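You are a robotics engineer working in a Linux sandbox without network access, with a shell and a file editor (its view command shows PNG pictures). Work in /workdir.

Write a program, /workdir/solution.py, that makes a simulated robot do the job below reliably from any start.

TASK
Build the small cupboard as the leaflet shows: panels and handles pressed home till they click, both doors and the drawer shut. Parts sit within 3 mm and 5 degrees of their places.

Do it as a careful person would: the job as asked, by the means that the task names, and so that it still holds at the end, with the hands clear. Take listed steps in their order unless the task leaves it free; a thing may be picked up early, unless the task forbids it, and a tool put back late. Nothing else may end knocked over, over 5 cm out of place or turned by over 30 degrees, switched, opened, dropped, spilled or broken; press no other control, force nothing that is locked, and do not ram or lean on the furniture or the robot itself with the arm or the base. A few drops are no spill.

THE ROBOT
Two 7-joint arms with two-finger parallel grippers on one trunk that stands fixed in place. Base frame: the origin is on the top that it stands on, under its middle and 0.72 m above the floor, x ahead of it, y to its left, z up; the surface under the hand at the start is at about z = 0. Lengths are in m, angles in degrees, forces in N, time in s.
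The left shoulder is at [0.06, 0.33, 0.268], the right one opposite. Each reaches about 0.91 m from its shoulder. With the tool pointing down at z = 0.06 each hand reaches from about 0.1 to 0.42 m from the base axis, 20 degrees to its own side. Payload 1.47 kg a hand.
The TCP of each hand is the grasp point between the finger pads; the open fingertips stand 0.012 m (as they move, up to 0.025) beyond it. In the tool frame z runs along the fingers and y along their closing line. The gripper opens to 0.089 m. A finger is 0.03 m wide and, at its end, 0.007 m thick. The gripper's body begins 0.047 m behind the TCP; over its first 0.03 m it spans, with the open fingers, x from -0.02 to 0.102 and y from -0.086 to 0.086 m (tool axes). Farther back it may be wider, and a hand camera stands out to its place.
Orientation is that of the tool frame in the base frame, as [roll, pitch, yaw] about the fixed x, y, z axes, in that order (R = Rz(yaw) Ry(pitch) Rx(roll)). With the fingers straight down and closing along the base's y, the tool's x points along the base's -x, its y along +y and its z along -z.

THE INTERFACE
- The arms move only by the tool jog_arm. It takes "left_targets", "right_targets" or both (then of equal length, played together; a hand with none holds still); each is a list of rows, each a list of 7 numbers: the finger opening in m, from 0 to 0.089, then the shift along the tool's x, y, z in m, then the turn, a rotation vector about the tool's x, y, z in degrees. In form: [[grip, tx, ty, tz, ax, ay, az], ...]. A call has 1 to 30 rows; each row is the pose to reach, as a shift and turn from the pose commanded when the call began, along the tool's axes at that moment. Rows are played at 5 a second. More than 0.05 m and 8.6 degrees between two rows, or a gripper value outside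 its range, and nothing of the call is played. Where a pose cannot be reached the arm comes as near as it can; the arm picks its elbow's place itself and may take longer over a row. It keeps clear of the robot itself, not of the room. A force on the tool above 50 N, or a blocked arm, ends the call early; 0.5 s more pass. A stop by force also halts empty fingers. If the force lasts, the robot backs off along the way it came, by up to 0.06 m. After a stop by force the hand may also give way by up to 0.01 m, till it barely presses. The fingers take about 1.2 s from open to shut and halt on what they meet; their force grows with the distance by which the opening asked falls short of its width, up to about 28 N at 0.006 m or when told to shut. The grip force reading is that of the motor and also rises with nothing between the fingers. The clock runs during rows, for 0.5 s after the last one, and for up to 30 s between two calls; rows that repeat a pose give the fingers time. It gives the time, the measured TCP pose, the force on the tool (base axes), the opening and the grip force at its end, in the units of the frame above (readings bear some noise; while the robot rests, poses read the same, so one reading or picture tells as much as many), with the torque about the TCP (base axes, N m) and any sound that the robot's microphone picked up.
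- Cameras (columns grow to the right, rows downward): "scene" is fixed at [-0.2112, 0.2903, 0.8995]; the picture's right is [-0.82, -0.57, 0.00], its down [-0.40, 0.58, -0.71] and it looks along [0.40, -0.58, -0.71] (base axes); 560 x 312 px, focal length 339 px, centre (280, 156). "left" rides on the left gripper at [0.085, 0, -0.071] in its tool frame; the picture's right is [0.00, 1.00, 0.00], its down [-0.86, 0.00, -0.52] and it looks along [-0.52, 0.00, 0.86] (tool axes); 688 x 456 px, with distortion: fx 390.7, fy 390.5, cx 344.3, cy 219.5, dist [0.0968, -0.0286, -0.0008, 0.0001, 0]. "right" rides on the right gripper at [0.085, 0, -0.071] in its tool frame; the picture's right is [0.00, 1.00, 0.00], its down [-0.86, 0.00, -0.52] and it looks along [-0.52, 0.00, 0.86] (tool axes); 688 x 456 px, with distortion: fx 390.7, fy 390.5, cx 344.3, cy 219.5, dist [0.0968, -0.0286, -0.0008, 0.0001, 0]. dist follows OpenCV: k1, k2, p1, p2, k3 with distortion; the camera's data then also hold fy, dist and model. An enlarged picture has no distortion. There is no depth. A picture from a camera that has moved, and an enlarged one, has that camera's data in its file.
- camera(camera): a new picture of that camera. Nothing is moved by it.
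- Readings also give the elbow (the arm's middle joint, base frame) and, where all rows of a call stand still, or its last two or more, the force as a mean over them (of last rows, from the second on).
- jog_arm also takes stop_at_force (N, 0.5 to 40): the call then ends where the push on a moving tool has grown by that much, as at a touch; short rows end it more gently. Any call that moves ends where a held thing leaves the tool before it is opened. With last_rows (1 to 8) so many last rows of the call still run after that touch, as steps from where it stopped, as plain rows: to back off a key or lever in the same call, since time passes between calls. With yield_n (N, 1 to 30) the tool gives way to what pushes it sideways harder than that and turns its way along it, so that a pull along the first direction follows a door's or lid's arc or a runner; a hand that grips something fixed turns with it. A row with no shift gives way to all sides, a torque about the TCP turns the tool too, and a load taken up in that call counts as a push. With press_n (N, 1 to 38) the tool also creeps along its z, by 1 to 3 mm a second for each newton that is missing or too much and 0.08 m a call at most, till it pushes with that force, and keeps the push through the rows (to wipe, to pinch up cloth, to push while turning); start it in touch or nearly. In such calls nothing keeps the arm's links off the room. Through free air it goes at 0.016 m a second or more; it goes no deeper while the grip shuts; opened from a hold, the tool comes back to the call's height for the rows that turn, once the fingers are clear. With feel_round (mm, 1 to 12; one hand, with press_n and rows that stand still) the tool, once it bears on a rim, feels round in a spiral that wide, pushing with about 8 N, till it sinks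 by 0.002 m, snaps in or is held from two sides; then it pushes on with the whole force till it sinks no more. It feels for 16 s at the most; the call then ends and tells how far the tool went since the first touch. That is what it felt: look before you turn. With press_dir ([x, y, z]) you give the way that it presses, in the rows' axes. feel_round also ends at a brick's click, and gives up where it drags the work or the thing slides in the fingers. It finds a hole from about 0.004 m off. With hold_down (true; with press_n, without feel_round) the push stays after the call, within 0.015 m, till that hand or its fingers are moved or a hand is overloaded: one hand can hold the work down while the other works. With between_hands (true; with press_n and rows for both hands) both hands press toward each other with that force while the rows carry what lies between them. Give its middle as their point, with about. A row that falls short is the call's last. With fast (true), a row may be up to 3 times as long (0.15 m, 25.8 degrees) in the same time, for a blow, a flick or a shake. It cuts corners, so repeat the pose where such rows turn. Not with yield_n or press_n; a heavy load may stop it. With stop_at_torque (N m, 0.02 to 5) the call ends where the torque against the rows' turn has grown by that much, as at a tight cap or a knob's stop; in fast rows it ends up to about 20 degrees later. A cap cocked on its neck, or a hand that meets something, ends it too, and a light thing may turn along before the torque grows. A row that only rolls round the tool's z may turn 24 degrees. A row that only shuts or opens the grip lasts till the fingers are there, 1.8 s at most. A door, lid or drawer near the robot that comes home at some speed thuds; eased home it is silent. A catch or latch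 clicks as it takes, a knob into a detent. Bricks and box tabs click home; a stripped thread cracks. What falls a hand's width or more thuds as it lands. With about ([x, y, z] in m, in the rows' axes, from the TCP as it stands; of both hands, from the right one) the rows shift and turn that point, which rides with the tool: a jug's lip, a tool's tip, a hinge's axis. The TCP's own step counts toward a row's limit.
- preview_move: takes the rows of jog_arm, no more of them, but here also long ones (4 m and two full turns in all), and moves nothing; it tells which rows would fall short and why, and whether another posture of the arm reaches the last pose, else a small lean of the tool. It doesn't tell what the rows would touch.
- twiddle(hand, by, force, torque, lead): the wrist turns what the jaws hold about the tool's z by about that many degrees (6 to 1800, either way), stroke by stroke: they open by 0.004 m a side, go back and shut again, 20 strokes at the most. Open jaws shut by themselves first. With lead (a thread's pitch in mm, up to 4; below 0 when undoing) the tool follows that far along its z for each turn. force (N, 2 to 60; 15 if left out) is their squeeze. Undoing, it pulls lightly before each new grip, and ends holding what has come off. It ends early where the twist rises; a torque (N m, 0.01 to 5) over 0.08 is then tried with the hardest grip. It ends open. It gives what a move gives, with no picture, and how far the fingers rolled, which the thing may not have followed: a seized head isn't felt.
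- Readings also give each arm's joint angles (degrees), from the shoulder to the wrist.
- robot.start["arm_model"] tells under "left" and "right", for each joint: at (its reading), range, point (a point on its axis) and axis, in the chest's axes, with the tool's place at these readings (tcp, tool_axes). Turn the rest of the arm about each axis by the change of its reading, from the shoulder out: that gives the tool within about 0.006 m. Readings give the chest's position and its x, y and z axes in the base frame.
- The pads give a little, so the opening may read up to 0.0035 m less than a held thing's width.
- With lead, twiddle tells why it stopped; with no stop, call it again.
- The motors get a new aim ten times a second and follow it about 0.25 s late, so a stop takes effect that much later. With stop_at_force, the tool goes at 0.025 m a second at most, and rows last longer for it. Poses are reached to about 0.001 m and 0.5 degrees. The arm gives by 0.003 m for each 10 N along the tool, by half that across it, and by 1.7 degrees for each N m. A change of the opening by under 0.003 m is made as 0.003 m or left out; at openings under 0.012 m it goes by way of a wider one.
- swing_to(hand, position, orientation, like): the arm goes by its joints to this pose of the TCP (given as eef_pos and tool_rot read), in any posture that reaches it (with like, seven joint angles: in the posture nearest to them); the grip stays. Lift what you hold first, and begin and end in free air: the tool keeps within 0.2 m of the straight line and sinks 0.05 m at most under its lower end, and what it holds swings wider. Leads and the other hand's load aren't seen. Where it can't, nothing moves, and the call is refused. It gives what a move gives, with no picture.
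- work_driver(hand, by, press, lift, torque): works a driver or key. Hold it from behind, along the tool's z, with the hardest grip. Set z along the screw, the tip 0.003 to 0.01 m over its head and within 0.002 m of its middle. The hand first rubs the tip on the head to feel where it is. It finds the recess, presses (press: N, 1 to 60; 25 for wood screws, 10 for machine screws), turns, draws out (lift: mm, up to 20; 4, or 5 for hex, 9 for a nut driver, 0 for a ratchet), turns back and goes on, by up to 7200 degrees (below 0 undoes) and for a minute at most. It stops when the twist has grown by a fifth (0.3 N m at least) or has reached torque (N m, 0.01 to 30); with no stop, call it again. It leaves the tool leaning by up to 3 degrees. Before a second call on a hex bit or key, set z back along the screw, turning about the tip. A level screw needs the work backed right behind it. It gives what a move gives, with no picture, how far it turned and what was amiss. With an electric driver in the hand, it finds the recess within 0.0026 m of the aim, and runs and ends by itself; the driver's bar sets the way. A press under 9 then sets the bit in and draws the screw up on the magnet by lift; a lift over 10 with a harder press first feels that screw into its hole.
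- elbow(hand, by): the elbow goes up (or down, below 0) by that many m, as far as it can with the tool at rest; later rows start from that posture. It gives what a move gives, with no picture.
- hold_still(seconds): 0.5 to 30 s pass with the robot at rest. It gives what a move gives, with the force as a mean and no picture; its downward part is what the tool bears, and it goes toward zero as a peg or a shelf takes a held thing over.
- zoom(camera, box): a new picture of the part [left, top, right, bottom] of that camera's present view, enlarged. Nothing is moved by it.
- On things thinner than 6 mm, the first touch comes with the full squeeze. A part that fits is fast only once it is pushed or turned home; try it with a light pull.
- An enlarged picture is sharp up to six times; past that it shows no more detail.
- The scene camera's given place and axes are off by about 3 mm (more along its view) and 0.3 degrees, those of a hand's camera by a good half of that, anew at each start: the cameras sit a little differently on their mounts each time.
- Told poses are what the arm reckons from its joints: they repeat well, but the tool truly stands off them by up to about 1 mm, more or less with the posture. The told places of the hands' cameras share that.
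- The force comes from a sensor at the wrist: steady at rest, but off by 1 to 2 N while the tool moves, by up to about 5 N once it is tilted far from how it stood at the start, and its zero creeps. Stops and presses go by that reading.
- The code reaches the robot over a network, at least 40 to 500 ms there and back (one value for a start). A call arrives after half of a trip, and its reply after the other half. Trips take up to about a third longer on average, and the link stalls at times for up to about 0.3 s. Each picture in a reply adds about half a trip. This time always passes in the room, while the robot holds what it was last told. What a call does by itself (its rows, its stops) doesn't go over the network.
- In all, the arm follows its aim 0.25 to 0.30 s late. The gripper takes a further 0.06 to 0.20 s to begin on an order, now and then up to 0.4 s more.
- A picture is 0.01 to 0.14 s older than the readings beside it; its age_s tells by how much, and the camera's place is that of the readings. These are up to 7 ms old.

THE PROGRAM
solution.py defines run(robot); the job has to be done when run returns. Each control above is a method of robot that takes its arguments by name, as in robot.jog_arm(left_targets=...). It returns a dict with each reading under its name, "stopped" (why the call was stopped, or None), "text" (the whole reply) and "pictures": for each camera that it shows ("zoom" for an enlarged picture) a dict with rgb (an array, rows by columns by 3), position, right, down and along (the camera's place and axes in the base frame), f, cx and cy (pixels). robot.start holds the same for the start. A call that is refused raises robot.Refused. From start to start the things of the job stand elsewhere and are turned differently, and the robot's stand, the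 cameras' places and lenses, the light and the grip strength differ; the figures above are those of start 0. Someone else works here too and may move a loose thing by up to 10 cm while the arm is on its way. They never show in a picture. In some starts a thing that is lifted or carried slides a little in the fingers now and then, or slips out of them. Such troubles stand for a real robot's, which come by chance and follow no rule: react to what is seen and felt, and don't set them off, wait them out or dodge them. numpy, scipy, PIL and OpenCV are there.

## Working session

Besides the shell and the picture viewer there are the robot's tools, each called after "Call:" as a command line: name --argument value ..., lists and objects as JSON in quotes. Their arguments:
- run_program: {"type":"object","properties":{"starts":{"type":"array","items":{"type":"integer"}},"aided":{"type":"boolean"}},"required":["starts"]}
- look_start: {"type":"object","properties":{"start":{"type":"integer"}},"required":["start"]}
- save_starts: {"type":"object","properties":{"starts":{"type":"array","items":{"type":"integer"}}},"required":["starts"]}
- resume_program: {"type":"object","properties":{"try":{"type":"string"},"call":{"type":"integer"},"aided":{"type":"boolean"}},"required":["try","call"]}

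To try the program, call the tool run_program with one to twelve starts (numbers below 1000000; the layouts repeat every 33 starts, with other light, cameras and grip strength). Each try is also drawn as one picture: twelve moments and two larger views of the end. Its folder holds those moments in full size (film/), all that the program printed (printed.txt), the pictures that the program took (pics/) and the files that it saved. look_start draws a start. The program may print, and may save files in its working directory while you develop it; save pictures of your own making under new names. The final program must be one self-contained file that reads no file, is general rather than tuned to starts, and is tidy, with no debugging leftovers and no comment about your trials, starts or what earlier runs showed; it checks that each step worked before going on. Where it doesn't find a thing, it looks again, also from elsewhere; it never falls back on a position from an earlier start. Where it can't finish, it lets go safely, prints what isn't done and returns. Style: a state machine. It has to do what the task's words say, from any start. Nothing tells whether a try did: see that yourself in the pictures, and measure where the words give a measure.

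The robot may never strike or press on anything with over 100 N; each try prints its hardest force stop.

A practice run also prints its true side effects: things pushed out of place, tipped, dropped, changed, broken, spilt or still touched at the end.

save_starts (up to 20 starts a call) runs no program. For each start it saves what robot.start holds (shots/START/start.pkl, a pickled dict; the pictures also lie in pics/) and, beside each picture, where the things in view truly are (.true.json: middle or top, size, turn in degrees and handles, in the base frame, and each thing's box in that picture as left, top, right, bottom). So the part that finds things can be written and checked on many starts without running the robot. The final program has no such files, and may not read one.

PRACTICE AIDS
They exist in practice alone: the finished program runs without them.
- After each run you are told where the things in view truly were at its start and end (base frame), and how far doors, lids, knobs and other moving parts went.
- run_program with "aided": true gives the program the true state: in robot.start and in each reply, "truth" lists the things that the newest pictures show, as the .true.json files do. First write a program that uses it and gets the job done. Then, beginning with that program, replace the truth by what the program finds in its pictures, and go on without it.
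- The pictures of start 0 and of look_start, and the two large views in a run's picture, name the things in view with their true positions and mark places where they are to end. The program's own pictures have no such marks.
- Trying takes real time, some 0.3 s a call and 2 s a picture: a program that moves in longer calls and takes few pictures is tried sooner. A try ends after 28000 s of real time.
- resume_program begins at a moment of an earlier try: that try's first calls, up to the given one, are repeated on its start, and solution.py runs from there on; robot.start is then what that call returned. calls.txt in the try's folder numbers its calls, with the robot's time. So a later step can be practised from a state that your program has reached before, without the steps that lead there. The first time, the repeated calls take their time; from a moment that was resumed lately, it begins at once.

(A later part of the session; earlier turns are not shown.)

```bash
cd /workdir && cat src/07_sight.py dev/hooks.py
```

```text
# ---------------------------------------------------------------- finding things

BOARDS = (PLINTH, SHELF, TOP)
ROUGH = (6, 3, 2)
CELL = 10 * MM
SEEN = 0.62
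ALL_SIDES = (20, 110, 200, 290)
FRONT = (290, 250, 320, 220)
FROM_ABOVE = ((31.15, 0), (12, 0), (45, 0.02), (45, 0.12))
FROM_ASIDE = ((55, 0.03), (55, 0.12), (45, 0.04), (45, 0.14), (35, 0.1))
IN_POCKET = (0.2, 0.15, 0, 0.5, 0, 0.15)
IN_HAND = (0.7, 0.1, 1.0, 0, 1.3, 0)


def square(centre, half):
    return centre[:2] + half * np.array(list(product(BOTH, BOTH)))


class Sight(World):
    """Finds the things with the hand cameras and keeps track of them."""

    def __init__(self, robot):
        super().__init__(robot)
        self.table = self.bare = self.insert = self.cupboard = None

    # ---- the first look over the table

    def overview(self, height=0.6, offset=0):
        """Pictures of the whole table within reach, from above. A camera's first one shows its shut fingers,
        whose black sets the colour balance."""
        views = []
        for arm, azimuths in ((self.left, (-40, 5)), (self.right, (50, 5, -40, -85))):
            for azimuth in np.add(azimuths, offset):
                with suppress(Trouble):
                    self.spread(arm, 0 if arm.lens.balance is None else WIDE)
                    self.travel(arm, looking(around(arm, azimuth, 0.375), height, azimuth, -3))
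                    views.append(self.view(arm))
        if not views:
            raise Trouble("the table cannot be looked over")
        return views

    def map_room(self, views):
        """Finds the table's outline, its bare wood and the leaflet."""
        grid = ground((-0.3, -1.1), (1.1, 0.9), CELL / 2)
        wood = cv2.morphologyEx(np.uint8(evidence(views, "wood", grid) > 0.5), cv2.MORPH_OPEN, np.ones((7, 7)))
        hull = ConvexHull(grid[wood > 0][:, :2])
        self.table = hull.points[hull.vertices]
        inland = np.max(np.insert(grid[..., :2], 2, 1, axis=2) @ hull.equations.T, 2) < -0.04
        self.bare = grid[::2, ::2], wood[::2, ::2]
        white = np.uint8((evidence(views, "grey", grid) > 0) & inland)
        found = [(0.3, None)]
        for contour in cv2.findContours(white, cv2.RETR_EXTERNAL, cv2.CHAIN_APPROX_SIMPLE)[0]:
            ring = np.array([grid[i, j] for j, i in cv2.approxPolyDP(cv2.convexHull(contour), 3, True)[:, 0]])
            for a, b in zip(ring, np.roll(ring, -1, 0)):
                if np.linalg.norm(b - a) > 0.3 and np.cross(b - a, a)[2] > 0:
                    guess = flat(*(a + b)[:2] / 2, np.degrees(np.arctan2(*(b - a)[1::-1]))) @ LEAFLET_REST
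                    found.append(fit(LEAFLET.shape, guess, views, MAST, reaches=(24, 12, 6, 4))[::-1])
        leaflet = max(found, key=by_merit)[1]
        wall = self.table[:, 0].max() / MM + 30
        self.fixed = np.vstack([TABLE, solids_of(box((wall, wall + 500), 2000, (0, 2000)))])
        if leaflet is not None:
            self.things.append(Thing(LEAFLET, leaflet))
            back = leaflet @ shift(z=0.282) @ turn("x", 40)
            self.fixed = np.vstack([self.fixed, moved(solids_of(box(210, (0, 3), (-282, 0))), back)])
            self.floor = 0.15

    def candidates(self, kinds, views, region, without=(), count=3, rests=None, reaches=ROUGH):
        """The likeliest things of these kinds in a region of the table, the best first, each with its merit."""
        others, found = self.blockers(*without), []
        doubt = 0.03 if all(view.lens.calibrated for view in views) else 0.2
        for kind in kinds:
            guesses = [guess for rest in rests or kind.rests()
                       for guess in search(kind.shape, rest, views, region, others, count)]
            for score, guess in sorted(guesses, key=by_merit, reverse=True)[:2 * count]:
                if score > 0.3:
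                    pose, share = fit(kind.shape, guess, views, others, (1, 1, doubt, 0, 0, 1), reaches=reaches)
                    merit = (score + share + agreement(kind.shape, pose, views, others, 0.6)) / 3
                    found.append((merit, Thing(kind, shift(z=(guess - pose)[2, 3]) @ pose)))
        return sorted(found, key=by_merit, reverse=True)

    def count(self, kind):
        return sum(thing.kind is kind for thing in self.things)

    def vacant(self, thing):
        return all(clearance(thing.solids, other.solids) > -3 * MM for other in self.standing([thing]))

    def survey(self, attempt):
        """Looks the table over, and tells the names of the parts that are still missing."""
        views = self.overview(0.6 - 0.04 * attempt, 12 * attempt * (-1) ** attempt)
        if not self.count(LEAFLET):
            self.map_room(views)
        upright = [np.eye(4)]
        if self.insert is None:
            for merit, rack in self.candidates([FULL_RACK], views, self.table, (), 2, upright)[:1]:
                if merit > 0.5:
                    self.insert = Thing(INSERT, rack.pose)
                    self.things += [self.insert] + [Thing(kind, rack.pose @ pocket, pocket) for kind, pocket in POCKETS]
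        for kind, number in ((DRAWER, 1), (HANDLE, 1), (CLIP, 2)):
            if self.count(kind) < number:
                rests = None if attempt or kind is HANDLE else upright
                for merit, thing in self.candidates([kind], views, self.table, (), 4 * number, rests):
                    if merit > 0.48 and self.count(kind) < number and self.vacant(thing):
                        self.things.append(thing)
        boards = []
        for merit, board in self.candidates([PLAIN_BOARD], views, self.table, (), 10, upright):
            if merit > 0.45 and self.vacant(board):
                self.things.append(board)
                boards.append(board)
        for board in boards:
            if not all(map(self.count, BOARDS)):
                with suppress(Trouble):
                    self.recognise(board)
        self.things = [thing for thing in self.things if thing.kind is not PLAIN_BOARD]
        self.cupboard = next((thing for thing in self.things if thing.kind is PLINTH), None)
        grid, bare = self.bare
        for thing in self.things:
            if thing.kind.grasps and thing.pocket is None:
                bare[distances(grid.reshape(-1, 3), thing.solids).min(1).reshape(bare.shape) < 0.03] = 1
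        wanted = [*RACKED, *BOARDS, DRAWER, HANDLE, CLIP, CLIP]
        return sorted({kind.name for kind in wanted if self.count(kind) < wanted.count(kind)})

    def recognise(self, board):
        """Looks at a board from one side after the other, until it is plain which it is and how it lies."""
        views = []
        for vantage in self.vantages(board)[:3]:
            views.append(self.look(*vantage, board.surroundings(0.035)))
            found = self.candidates(BOARDS, views, square(board.middle, 0.03), [board], 2, [np.eye(4)], (5, 2.5, 1.2))
            if not found or found[0][0] < 0.5:
                return
            merit, best = found[0]
            rivals = [m for m, rival in found if rival.kind is not best.kind or gap(rival.pose, best.pose)[1] > 20]
            if merit > max(0.85 - 0.05 * len(views), 0.06 + max(rivals, default=0)) and not self.count(best.kind):
                board.kind, board.pose = best.kind, best.pose
                return

    # ---- close looks

    def vantages(self, thing, arms=None, distance=None, sides=ALL_SIDES):
        """Arms and poses for a close look at a thing from these sides, the easiest first."""
        corners = thing.corners
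        target, slants = np.r_[thing.middle[:2], max(corners[:, 2].max() - 0.03, 0.01)], FROM_ABOVE
        if sides is FRONT and target[2] > 0.15:
            target, slants = thing.middle, FROM_ASIDE
        distance = distance or np.clip(0.14 + 0.8 * np.ptp(corners[:, :2], axis=0).max(), 0.2, 0.31)
        found = []
        for arm, side in product(arms or self.arms, sides):
            obstacles, hand = self.obstacles(arm, planning=True), arm.hand() if arm.load else hand_solids(WIDE)
            for tilt, farther in slants:
                pose = looking(target, distance + farther, yaw_of(thing.pose) + side, tilt)
                chain = clearance(moved(hand, pose), obstacles) > 0.02 and self.follow(arm, [pose], hand, obstacles)
                if chain:
                    effort = np.abs(chain[0] - arm.joints).max() / 200 + strain(chain[0]) + (tilt != slants[0][0])
                    found.append((effort + (abs(side % 180 - 90) > 45), arm, pose, chain[0]))
                    break
        return [entry[1:] for entry in sorted(found, key=by_merit)]

    def go_looking(self, arm, pose, joints):
        if not arm.load:
            self.spread(arm, WIDE)
        self.travel(arm, pose, joints)

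    def look(self, arm, pose, joints, points=None):
        self.go_looking(arm, pose, joints)
        return self.view(arm, points)

    def circle(self, vantages, points=None, count=3):
        """Pictures from several of these vantages, all by the arm that has the most of them."""
        arms, views = [arm for arm, _, _ in vantages], []
        best = max(arms, key=lambda arm: min(arms.count(arm), count), default=None)
        for vantage in sorted([v for v in vantages if v[0] is best][:count], key=lambda vantage: vantage[2][6]):
            with suppress(Trouble):
                views.append(self.look(*vantage, points))
        return best, views

    def blockers(self, *without):
        """The solids that may hide things: of the other things, and of fingers that hold something."""
        fingers = [moved(finger_solids(arm.width)[:4], arm.pose) for arm in self.arms if arm.load]
        return np.vstack([MAST, *fingers, *[thing.solids for thing in self.things if thing not in without]])

    def whole(self, thing):
        """A thing's shape, the insert's with what stands in it, and the solids of all else."""
        if thing is not self.insert:
            return thing.kind.shape, self.blockers(thing)
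        racked = [other for other in self.standing() if other.pocket is not None]
        return joined([(INSERT, np.eye(4))] + [(t.kind, t.pocket) for t in racked], 6), self.blockers(thing, *racked)

    def note(self, thing, pose, arm=None):
        """Takes a new pose for a thing, and for what stands in its pockets."""
        for other in self.things:
            if thing is self.insert and other.pocket is not None:
                other.pose = pose @ inverse(thing.pose) @ other.pose
        thing.pose, thing.seen_by, thing.lost = pose, arm, False

    def calibrate(self, arm):
        """Finds how the camera sits on its mount, from pictures of one board from all sides."""
        options = [(self.vantages(thing, [arm]), thing) for thing in self.standing()
                   if thing is self.cupboard or thing.kind in BOARDS]
        vantages, thing = max(options, key=lambda option: (min(len(option[0]), 3), option[1] is self.cupboard))
        views = self.circle(vantages, thing.corners, 4)[1]
        if len(views) > 1:
            shape, others = self.whole(thing)
            pose, share = fit(shape, thing.pose, views, others, reaches=(8, 5, 3, 2, 1, 0.6), calibrate=True)
            if share < 0.6:
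                arm.lens.mount[:] = 0
                self.find(thing)
                raise Trouble(f"the {thing.kind.name} was not where it had been")
            self.note(thing, pose, arm if thing is self.cupboard else None)
        arm.lens.calibrated = True

    def observe(self, thing, arm, enough=SEEN):
        """Fits a thing to a new picture from where the hand is. Gives the picture if it matches well enough."""
        handed = self.other(arm).holds(thing)
        view = self.view(arm, thing.surroundings(0.035 if handed else 0.003 if thing.seen_by else 0.015))
        shape, others = self.whole(thing)
        if handed:
            merit, pose = locate(shape, thing.pose, [view], others, IN_HAND, self.other(arm).pose @ mm(z=15))
        elif thing.pocket is None:
            merit, pose = locate(shape, thing.pose, [view], others)
        else:
            upright = self.insert.pose @ thing.pocket
            merit, pose = locate(shape, upright, [view], others, IN_POCKET, upright)
        if merit > SEEN:
            self.note(thing, pose, arm)
        return view if merit > enough else None

    def inspect(self, thing, vantages):
        """Measures where a thing stands from one of the first vantages, and gives the picture."""
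        for arm, pose, joints in vantages[:3]:
            self.go_looking(arm, pose, joints)
            if view := self.observe(thing, arm):
                return view
        thing.lost = True
        raise Trouble(f"the {thing.kind.name} is not where it was")

    # ---- things that were moved or dropped

    def find(self, thing):
        """Searches for a thing that is not where it was: close by first, then over the whole table."""
        last, bulky = thing.pose, thing in (self.cupboard, self.insert)
        thing.pocket = thing.seen_by = None
        shape, others = self.whole(thing)
        for attempt in range(4):
            if attempt < 2:
                spot = Thing(PLAIN_BOARD, flat(*last[:2, 3], 45 * attempt))
                views = self.circle(self.vantages(spot, distance=0.45 + 0.1 * attempt))[1]
                guesses = [seek(shape, spot.middle, 0.25 + 0.15 * attempt, views, others, bulky)] if views else []
            else:
                views = self.overview(0.68 - 0.04 * attempt, 12 * (attempt - 2))
                found = self.candidates([thing.kind], views, self.table, [thing], 3, [np.eye(4)] if bulky else None)
                guesses = [(merit, guess.pose) for merit, guess in found[:3]]
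            if any(merit > 0.4 and self.confirm(thing, pose, bulky) for merit, pose in guesses):
                return
            self.note(thing, last)
            thing.lost = True
        raise Impasse(f"the {thing.kind.name} is not to be found")

    def confirm(self, thing, guess, upright):
        """Looks closely from several sides at where a thing seems to be, and tells whether it is there."""
        self.note(thing, guess)
        arm, views = self.circle(self.vantages(thing), thing.surroundings(0.03))
        if not views:
            return False
        kind, (shape, others) = thing.kind, self.whole(thing)
        merit, pose = max(locate(shape, guess, views, others, ON_TABLE if upright else FREE),
                          seek(shape, thing.middle, 0.06, views, others, upright), key=by_merit)
        thing.pocket = self.pocket_at(kind, pose)
        if thing.pocket is None and not upright:
            leaning = merit - 0.2 / len(views), pose
            merit, pose = max(leaning, lying(kind, apply(pose, shape.middle), views, others), key=by_merit)
        self.note(thing, pose, arm)
        for twin in self.standing([thing]):
            if twin.kind is kind and merit > SEEN and np.linalg.norm(twin.middle - thing.middle) < 15 * MM:
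                self.note(twin, pose)
                return False
        return merit > SEEN - 0.05

    def pocket_at(self, kind, pose):
        """The frame of the pocket in which a part stands at this pose, or None."""
        return next((pocket for pocket in pockets_for(kind)
                     if np.all(np.less(gap(self.insert.pose @ pocket, pose), (6 * MM, 15)))), None)




# ======== dev hooks
import pickle, time, sys, traceback
np.set_printoptions(precision=1,suppress=True,linewidth=200)
LOG=[]; CLOCK=[0]; TRUTH=[None]; VERB=[1]
def show(T): return '%.1f %.1f %.1f y%.1f t%.1f'%(*(T[:3,3]*1000),yaw_of(T),tilt_of(T))
def d6(T): return '%s %s'%(T[:3,3]*1000,np.degrees(rotation_vector(T)))
class Spy:
    def __init__(s,r): s.r=r; s.start=r.start; s.Refused=r.Refused; s.n=0; s.last={}
    def __getattr__(s,name):
        def f(**k):
            try: x=getattr(s.r,name)(**k)
            except s.r.Refused as e: print('   REFUSED',name,str(e)[:100],np.int32(k.get('like',0)),np.int32(s.last.get(k.get('hand','left')+'_joint angles',0)),[f.name for f in traceback.extract_stack()][-9:-4]); raise
            s.n+=1; CLOCK[0]=x.get('clock',CLOCK[0]); CLOCK[1:]=[s.n]
            if 'left_joint angles' in x: s.last=x
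            if x.get('truth'): TRUTH[0]=x['truth']
            return x
        return f
_call=Arm._call
def call(s,control,**k):
    n=len(s.heard)
    try: _call(s,control,**k)
    finally:
        st=[f.name for f in traceback.extract_stack()]; who=[n for n in st if n in('press','lower','fit_clip','slide_drawer','press_home','shut','put_down','sound')]
        new=len(s.heard)>n
        if who and ('press' in who or who[-1] in('fit_clip','slide_drawer') or 'feel' in st or 'nudge' in st) or s.stopped or new:
            print('   #%d %s %s z%.1f F%s w%.1f %s %s'%(CLOCK[1],s.side[0],who[-1] if who else st[-4],s.pose[2,3]*1000,s.force,s.width*1000,(s.stopped or '').replace('stopped in row','row').replace(' (%s hand)'%s.side,'').split('changed by as')[0].replace('the force on the tool ','F')[:70],s.heard[n:] or ''),*(['T',s.torque*100,s.pose[:2,3]*1000] if 'nudge' in st else []))
Arm._call=call
_view=World.view
def view(s,arm,points=None):
    v=_view(s,arm,points); v.n=len(LOG); who=[f.name for f in traceback.extract_stack()][-4:-1]
    LOG.append(dict(n=v.n,call=CLOCK[1],who=who,side=arm.side,pose=arm.pose,width=arm.width,png=cv2.imencode('.png',v.rgb)[1],told=v.told,f=v.focal,centre=v.centre,blind=cv2.imencode('.png',np.uint8(v.blind))[1],lens=(arm.lens.mount.copy(),arm.lens.balance),truth=TRUTH[0],
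        load=arm.load and (arm.load.thing.kind.name,arm.load.seat),things=[(t.kind.name,t.pose) for t in s.standing()],members=[('plinth',np.eye(4))]+[(d.kind.name,d.seat) for d in s.done],fits=[]))
    return v
World.view=view
_fit=fit
def fit(shape,pose,views,*a,**k):
    T,q=_fit(shape,pose,views,*a,**k); who=traceback.extract_stack()[-2].name
    if who=='calibrate': print('  v%d %s %s q%.2f'%(views[-1].n,who,d6(inverse(pose)@T),q),views[0].lens.mount*1000)
    return T,q
def kind_name(shape): return next((k.name for k in globals().values() if isinstance(k,Kind) and k.shape is shape),'insert' if len(set(shape.colour))>1 and 'grey' in shape.colour else 'cupboard')
_locate=locate
def locate(shape,pose,views,*a,**k):
    q,T=_locate(shape,pose,views,*a,**k); who=traceback.extract_stack()[-2].name
    for v in views: LOG[v.n]['fits'].append((T,q,pose,kind_name(shape)))
    if who!='observe': print('  v%d %s %s %s q%.2f'%(views[-1].n,who,kind_name(shape),d6(inverse(pose)@T),q))
    return q,T
_seek=seek
def seek(shape,near,radius,views,*a,**k):
    q,T=_seek(shape,near,radius,views,*a,**k)
    if T is not None:
        for v in views: LOG[v.n]['fits'].append((T,q,T,kind_name(shape)))
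    print('  v%d seek %s %s q%.2f'%(views[-1].n,kind_name(shape),T is not None and show(T),q)); return q,T
_lying=lying
def lying(kind,near,views,*a):
    q,T=_lying(kind,near,views,*a)
    for v in views: LOG[v.n]['fits'].append((T,q,T,kind.name))
    print('  v%d lying %s %s q%.2f'%(views[-1].n,kind.name,show(T),q)); return q,T
def against_truth(s,thing,T):
    key={'cupboard':'plinth','left door':'pink','right door':'pink'}.get(thing.kind.name,thing.kind.name)
    c=apply(T,[0,0,0] if thing is s.cupboard else thing.kind.shape.middle); tt=min([t for t in TRUTH[0] or [] if key in t['name']],key=lambda t:np.linalg.norm(c-t['centre']),default=None)
    return '' if tt is None else 'err %s %.1f'%((T[:3,:3].T@(c-tt['centre']))[:2]*1000,(yaw_of(T)-tt['yaw']+45)%90-45)+(' tilt %.0f/%.0f'%(tilt_of(T),tt['tilt']) if tt['tilt']>3 else '')
_observe=Sight.observe
def observe(s,thing,arm,*a):
    old=thing.pose; r=_observe(s,thing,arm,*a); T,q,*_=LOG[-1]['fits'][-1]
    print('  v%d %s observe %s %s q%.2f %s %s'%(len(LOG)-1,arm.side[0],thing.kind.name,d6(inverse(old)@T),q,against_truth(s,thing,T),'' if r else 'NOT SEEN')); return r
Sight.observe=observe
_confirm=Sight.confirm
def confirm(s,thing,*a):
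    r=_confirm(s,thing,*a); print('  confirm',thing.kind.name,r,show(thing.pose),thing.pocket is not None,against_truth(s,thing,thing.pose)); return r
Sight.confirm=confirm
_cand=Sight.candidates
def candidates(s,kinds,views,*a,**k):
    r=_cand(s,kinds,views,*a,**k); print('  v%d cand'%views[-1].n,' | '.join('%.2f %s %.0f,%.0f,%.0f'%(m,t.kind.name[:6],*t.pose[:2,3]*1000,yaw_of(t.pose))+('t%.0f'%tilt_of(t.pose) if tilt_of(t.pose)>1 else '') for m,t in r[:5])); return r
Sight.candidates=candidates
_plan=Planner.plan
def plan(s,thing,step):
    m=_plan(s,thing,step); print('#%d t%.0f PLAN %s %s g%d cost %.1f final %s q %s -> %s'%(CLOCK[1],CLOCK[0],m.thing.kind.name,m.arm.side,[g is m.grasp for g in m.thing.kind.grasps].index(True),m.cost,m.final,np.int32(m.taking),np.int32(m.putting))); return m
Planner.plan=plan
_height=Arm.height
_sound=Hands.sound
def sound(s,arm,ledge):
    old=arm.load.seat; _sound(s,arm,ledge); print('      sounded %.1f applied %.1f'%(SOUND[0]*1000,gap(old,arm.load.seat)[0]*1000))
Hands.sound=sound
SOUND=[0]
_feel=Arm.feel
def feel(s,*a,**k):
    r=_feel(s,*a,**k); f=sys._getframe(1)
    if f.f_code.co_name=='lower': print('      h%.1f (%.1f %.1f)'%(s.height(f.f_locals['goal'])*1000,f.f_locals['x'],f.f_locals['y']))
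    if f.f_code.co_name=='sound': SOUND[0]=s.height(f.f_locals['ledge'])
    return r
Arm.feel=feel
_run=run
def run(robot):
    t=time.time(); c=time.process_time(); real=sys.stdout; sys.stdout=open('out.txt','w',buffering=1)
    try: _run(Spy(robot))
    except Exception: traceback.print_exc(file=sys.stdout)
    finally:
        pickle.dump(LOG,open('log.pkl','wb')); print('END calls',CLOCK[1],'clock %.0f real %.0f cpu %.0f views %d'%(CLOCK[0],time.time()-t,time.process_time()-c,len(LOG)))
        sys.stdout=real; L=open('out.txt').read().splitlines(); print('in',sum(' is in.' in l for l in L),'troubles',sum('Trouble' in l for l in L),L[-2][:90],L[-1][4:])
# ---- checkpoints for resume_program
import io, os
def _ids():
    g={'K'+k.name:k for k in globals().values() if isinstance(k,Kind)}
    g.update({'P%d'%i:p for i,(k,p) in enumerate(POCKETS)}); return g
def save_state(b):
    ids={id(v):k for k,v in _ids().items()}
    class P(pickle.Pickler):
        def persistent_id(s,o):
            if isinstance(o,Spy): return 'robot'
            if isinstance(o,Kind) and o.name=='cupboard': return 'Kplinth'
            if isinstance(o,Step): return 'step'
            if isinstance(o,Counter): return 'counter'
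            return ids.get(id(o))
        def reducer_override(s,o):
            if type(o).__name__ in('Thing','Arm','Lens','Load','Grasp','Move'): return dict,(),None,None,iter([('_cls',type(o).__name__),*o.__dict__.items()])
            return NotImplemented
    d={k:v for k,v in b.__dict__.items() if k not in('move','parked','done')}; d['_arm']=b.move and b.move.arm.side; d['_n']=len(b.steps); d['_parked']=[b.parked[a] for a in b.arms]
    P(open('state_%d.pkl'%CLOCK[1],'wb')).dump(d)
def load_state(b,robot,path):
    ids=_ids(); ids['robot']=robot; ids['step']=None; ids['counter']=Counter()
    class U(pickle.Unpickler):
        def persistent_load(s,k): return ids[k]
    memo={}
    def conv(o):
        if id(o) in memo: return memo[id(o)]
        if isinstance(o,dict) and '_cls' in o:
            r=memo[id(o)]=object.__new__(globals()[o['_cls']]); r.__dict__.update({k:conv(v) for k,v in o.items() if k!='_cls'}); return r
        if isinstance(o,(list,tuple)): return type(o)(conv(x) for x in o)
        return o
    raw=U(open(path,'rb')).load(); d={k:conv(v) for k,v in raw.items()}
    n=d.pop('_n'); d.pop('_parked'); side=d.pop('_arm',None); k=len(b.steps)-n; d['done'],d['steps']=b.steps[:k],b.steps[k:]; d['troubles']=Counter(); d['surveyed']=True
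    fresh=b.arms; parked=[b.parked[a] for a in fresh]; b.__dict__.update(d); b.parked=dict(zip(b.arms,parked))
    for a,f in zip(b.arms,fresh): a.__dict__={**f.__dict__,**a.__dict__,'heard':''}
    b.move=Move(None,getattr(b,side or 'left'),None,None,None,None,0)
    if b.done: b.cupboard.kind=assembly(b.done)
_choose=Builder.choose
def choose(s):
    if s.surveyed and not any(a.load for a in s.arms): save_state(s)
    return _choose(s)
Builder.choose=choose
RESUME=None
_init=Builder.__init__
def init(s,robot):
    if not RESUME: return _init(s,robot)
    now=robot.start; robot.start=pickle.load(open('/workdir/shots/0/start.pkl','rb')); _init(s,robot); robot.start=now
    load_state(s,robot,RESUME); robot.n=int(RESUME.split('_')[-1][:-4]); CLOCK[1:]=[robot.n]
Builder.__init__=init
_check=Builder.check
def check(s):
    name=s.done[-1].kind.name; r=_check(s); T=TRUTH[0] or []
    p=[t for t in T if 'plinth' in t['name']]
    if p:
        P=flat(*p[0]['centre'][:2],p[0]['yaw']); print('   truth: cup',(s.cupboard.pose-P)[:2,3]*1000,'%.1f'%wrap(yaw_of(s.cupboard.pose)-yaw_of(P)),'|',' | '.join('%s %s y%d t%d'%(t['name'].replace('small ','').replace('cupboard ','')[:9],apply(inverse(P),t['centre'])*1000,wrap(t['yaw']-p[0]['yaw']),t['tilt']) for t in T if np.linalg.norm(np.subtract(t['centre'],p[0]['centre'])[:2])<.11 and (name.replace('left ','').replace('right ','') in t['name'] or 'pink' in t['name'] and abs(wrap(t['yaw']-p[0]['yaw']))>1)))
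    if len(s.done)>=STOP.get(START(),STOP.get(0,99)): return None
    return r
Builder.check=check
# ---- injected faults: FAULTS[start or 0][number of done steps] = ('drop', share) | ('slide', x, z, angle) | ('cup', x, y, yaw)
FAULTS={}; STOP={}
def START(): return int(os.getcwd().split('start')[-1]) if 'start' in os.getcwd() else FAULTS.get('start',0)
def fault(s,kind):
    F=FAULTS.get(START(),FAULTS.get(0,{})); f=F.get(len(s.done))
    if f and f[0]==kind: print('FAULT',f); return F.pop(len(s.done))[1:]
_take=Hands.take
def take(s,m):
    if m.final and (f:=fault(s,'slide')):
        off=mm(f[0],0,-f[1])@turn('y',f[2]); real=m.grasp; m.grasp=replace(real,tool=real.tool@off); _take(s,m); m.grasp=real; m.arm.load.seat=off@m.arm.load.seat
    else: _take(s,m)
Hands.take=take
_bring=Builder.bring
def bring(s):
    arm=s.move.arm
    if f:=fault(s,'drop'):
        goal=arm.holding(s.seat(s.step.way[0])); t=arm.load.thing; P=frame(arm.aim[:3,3]+f[0]*(goal-arm.aim)[:3,3],arm.aim[:3,:3])@turn('z',f[2] if len(f)>2 else 0); P[2,3]+=f[1]-lowest(moved(arm.hand(),P))
        s.travel(arm,P); arm.load=None; arm.grip(.05); arm.grip(0); t.pose,t.lost=shift(*arm.pose[:2,3]),True; raise Trouble('dropped on purpose')
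    if f:=fault(s,'cup'): s.cupboard.pose=s.cupboard.pose@flat(f[0]*MM,f[1]*MM,f[2])
    return _bring(s)
Builder.bring=bring
```

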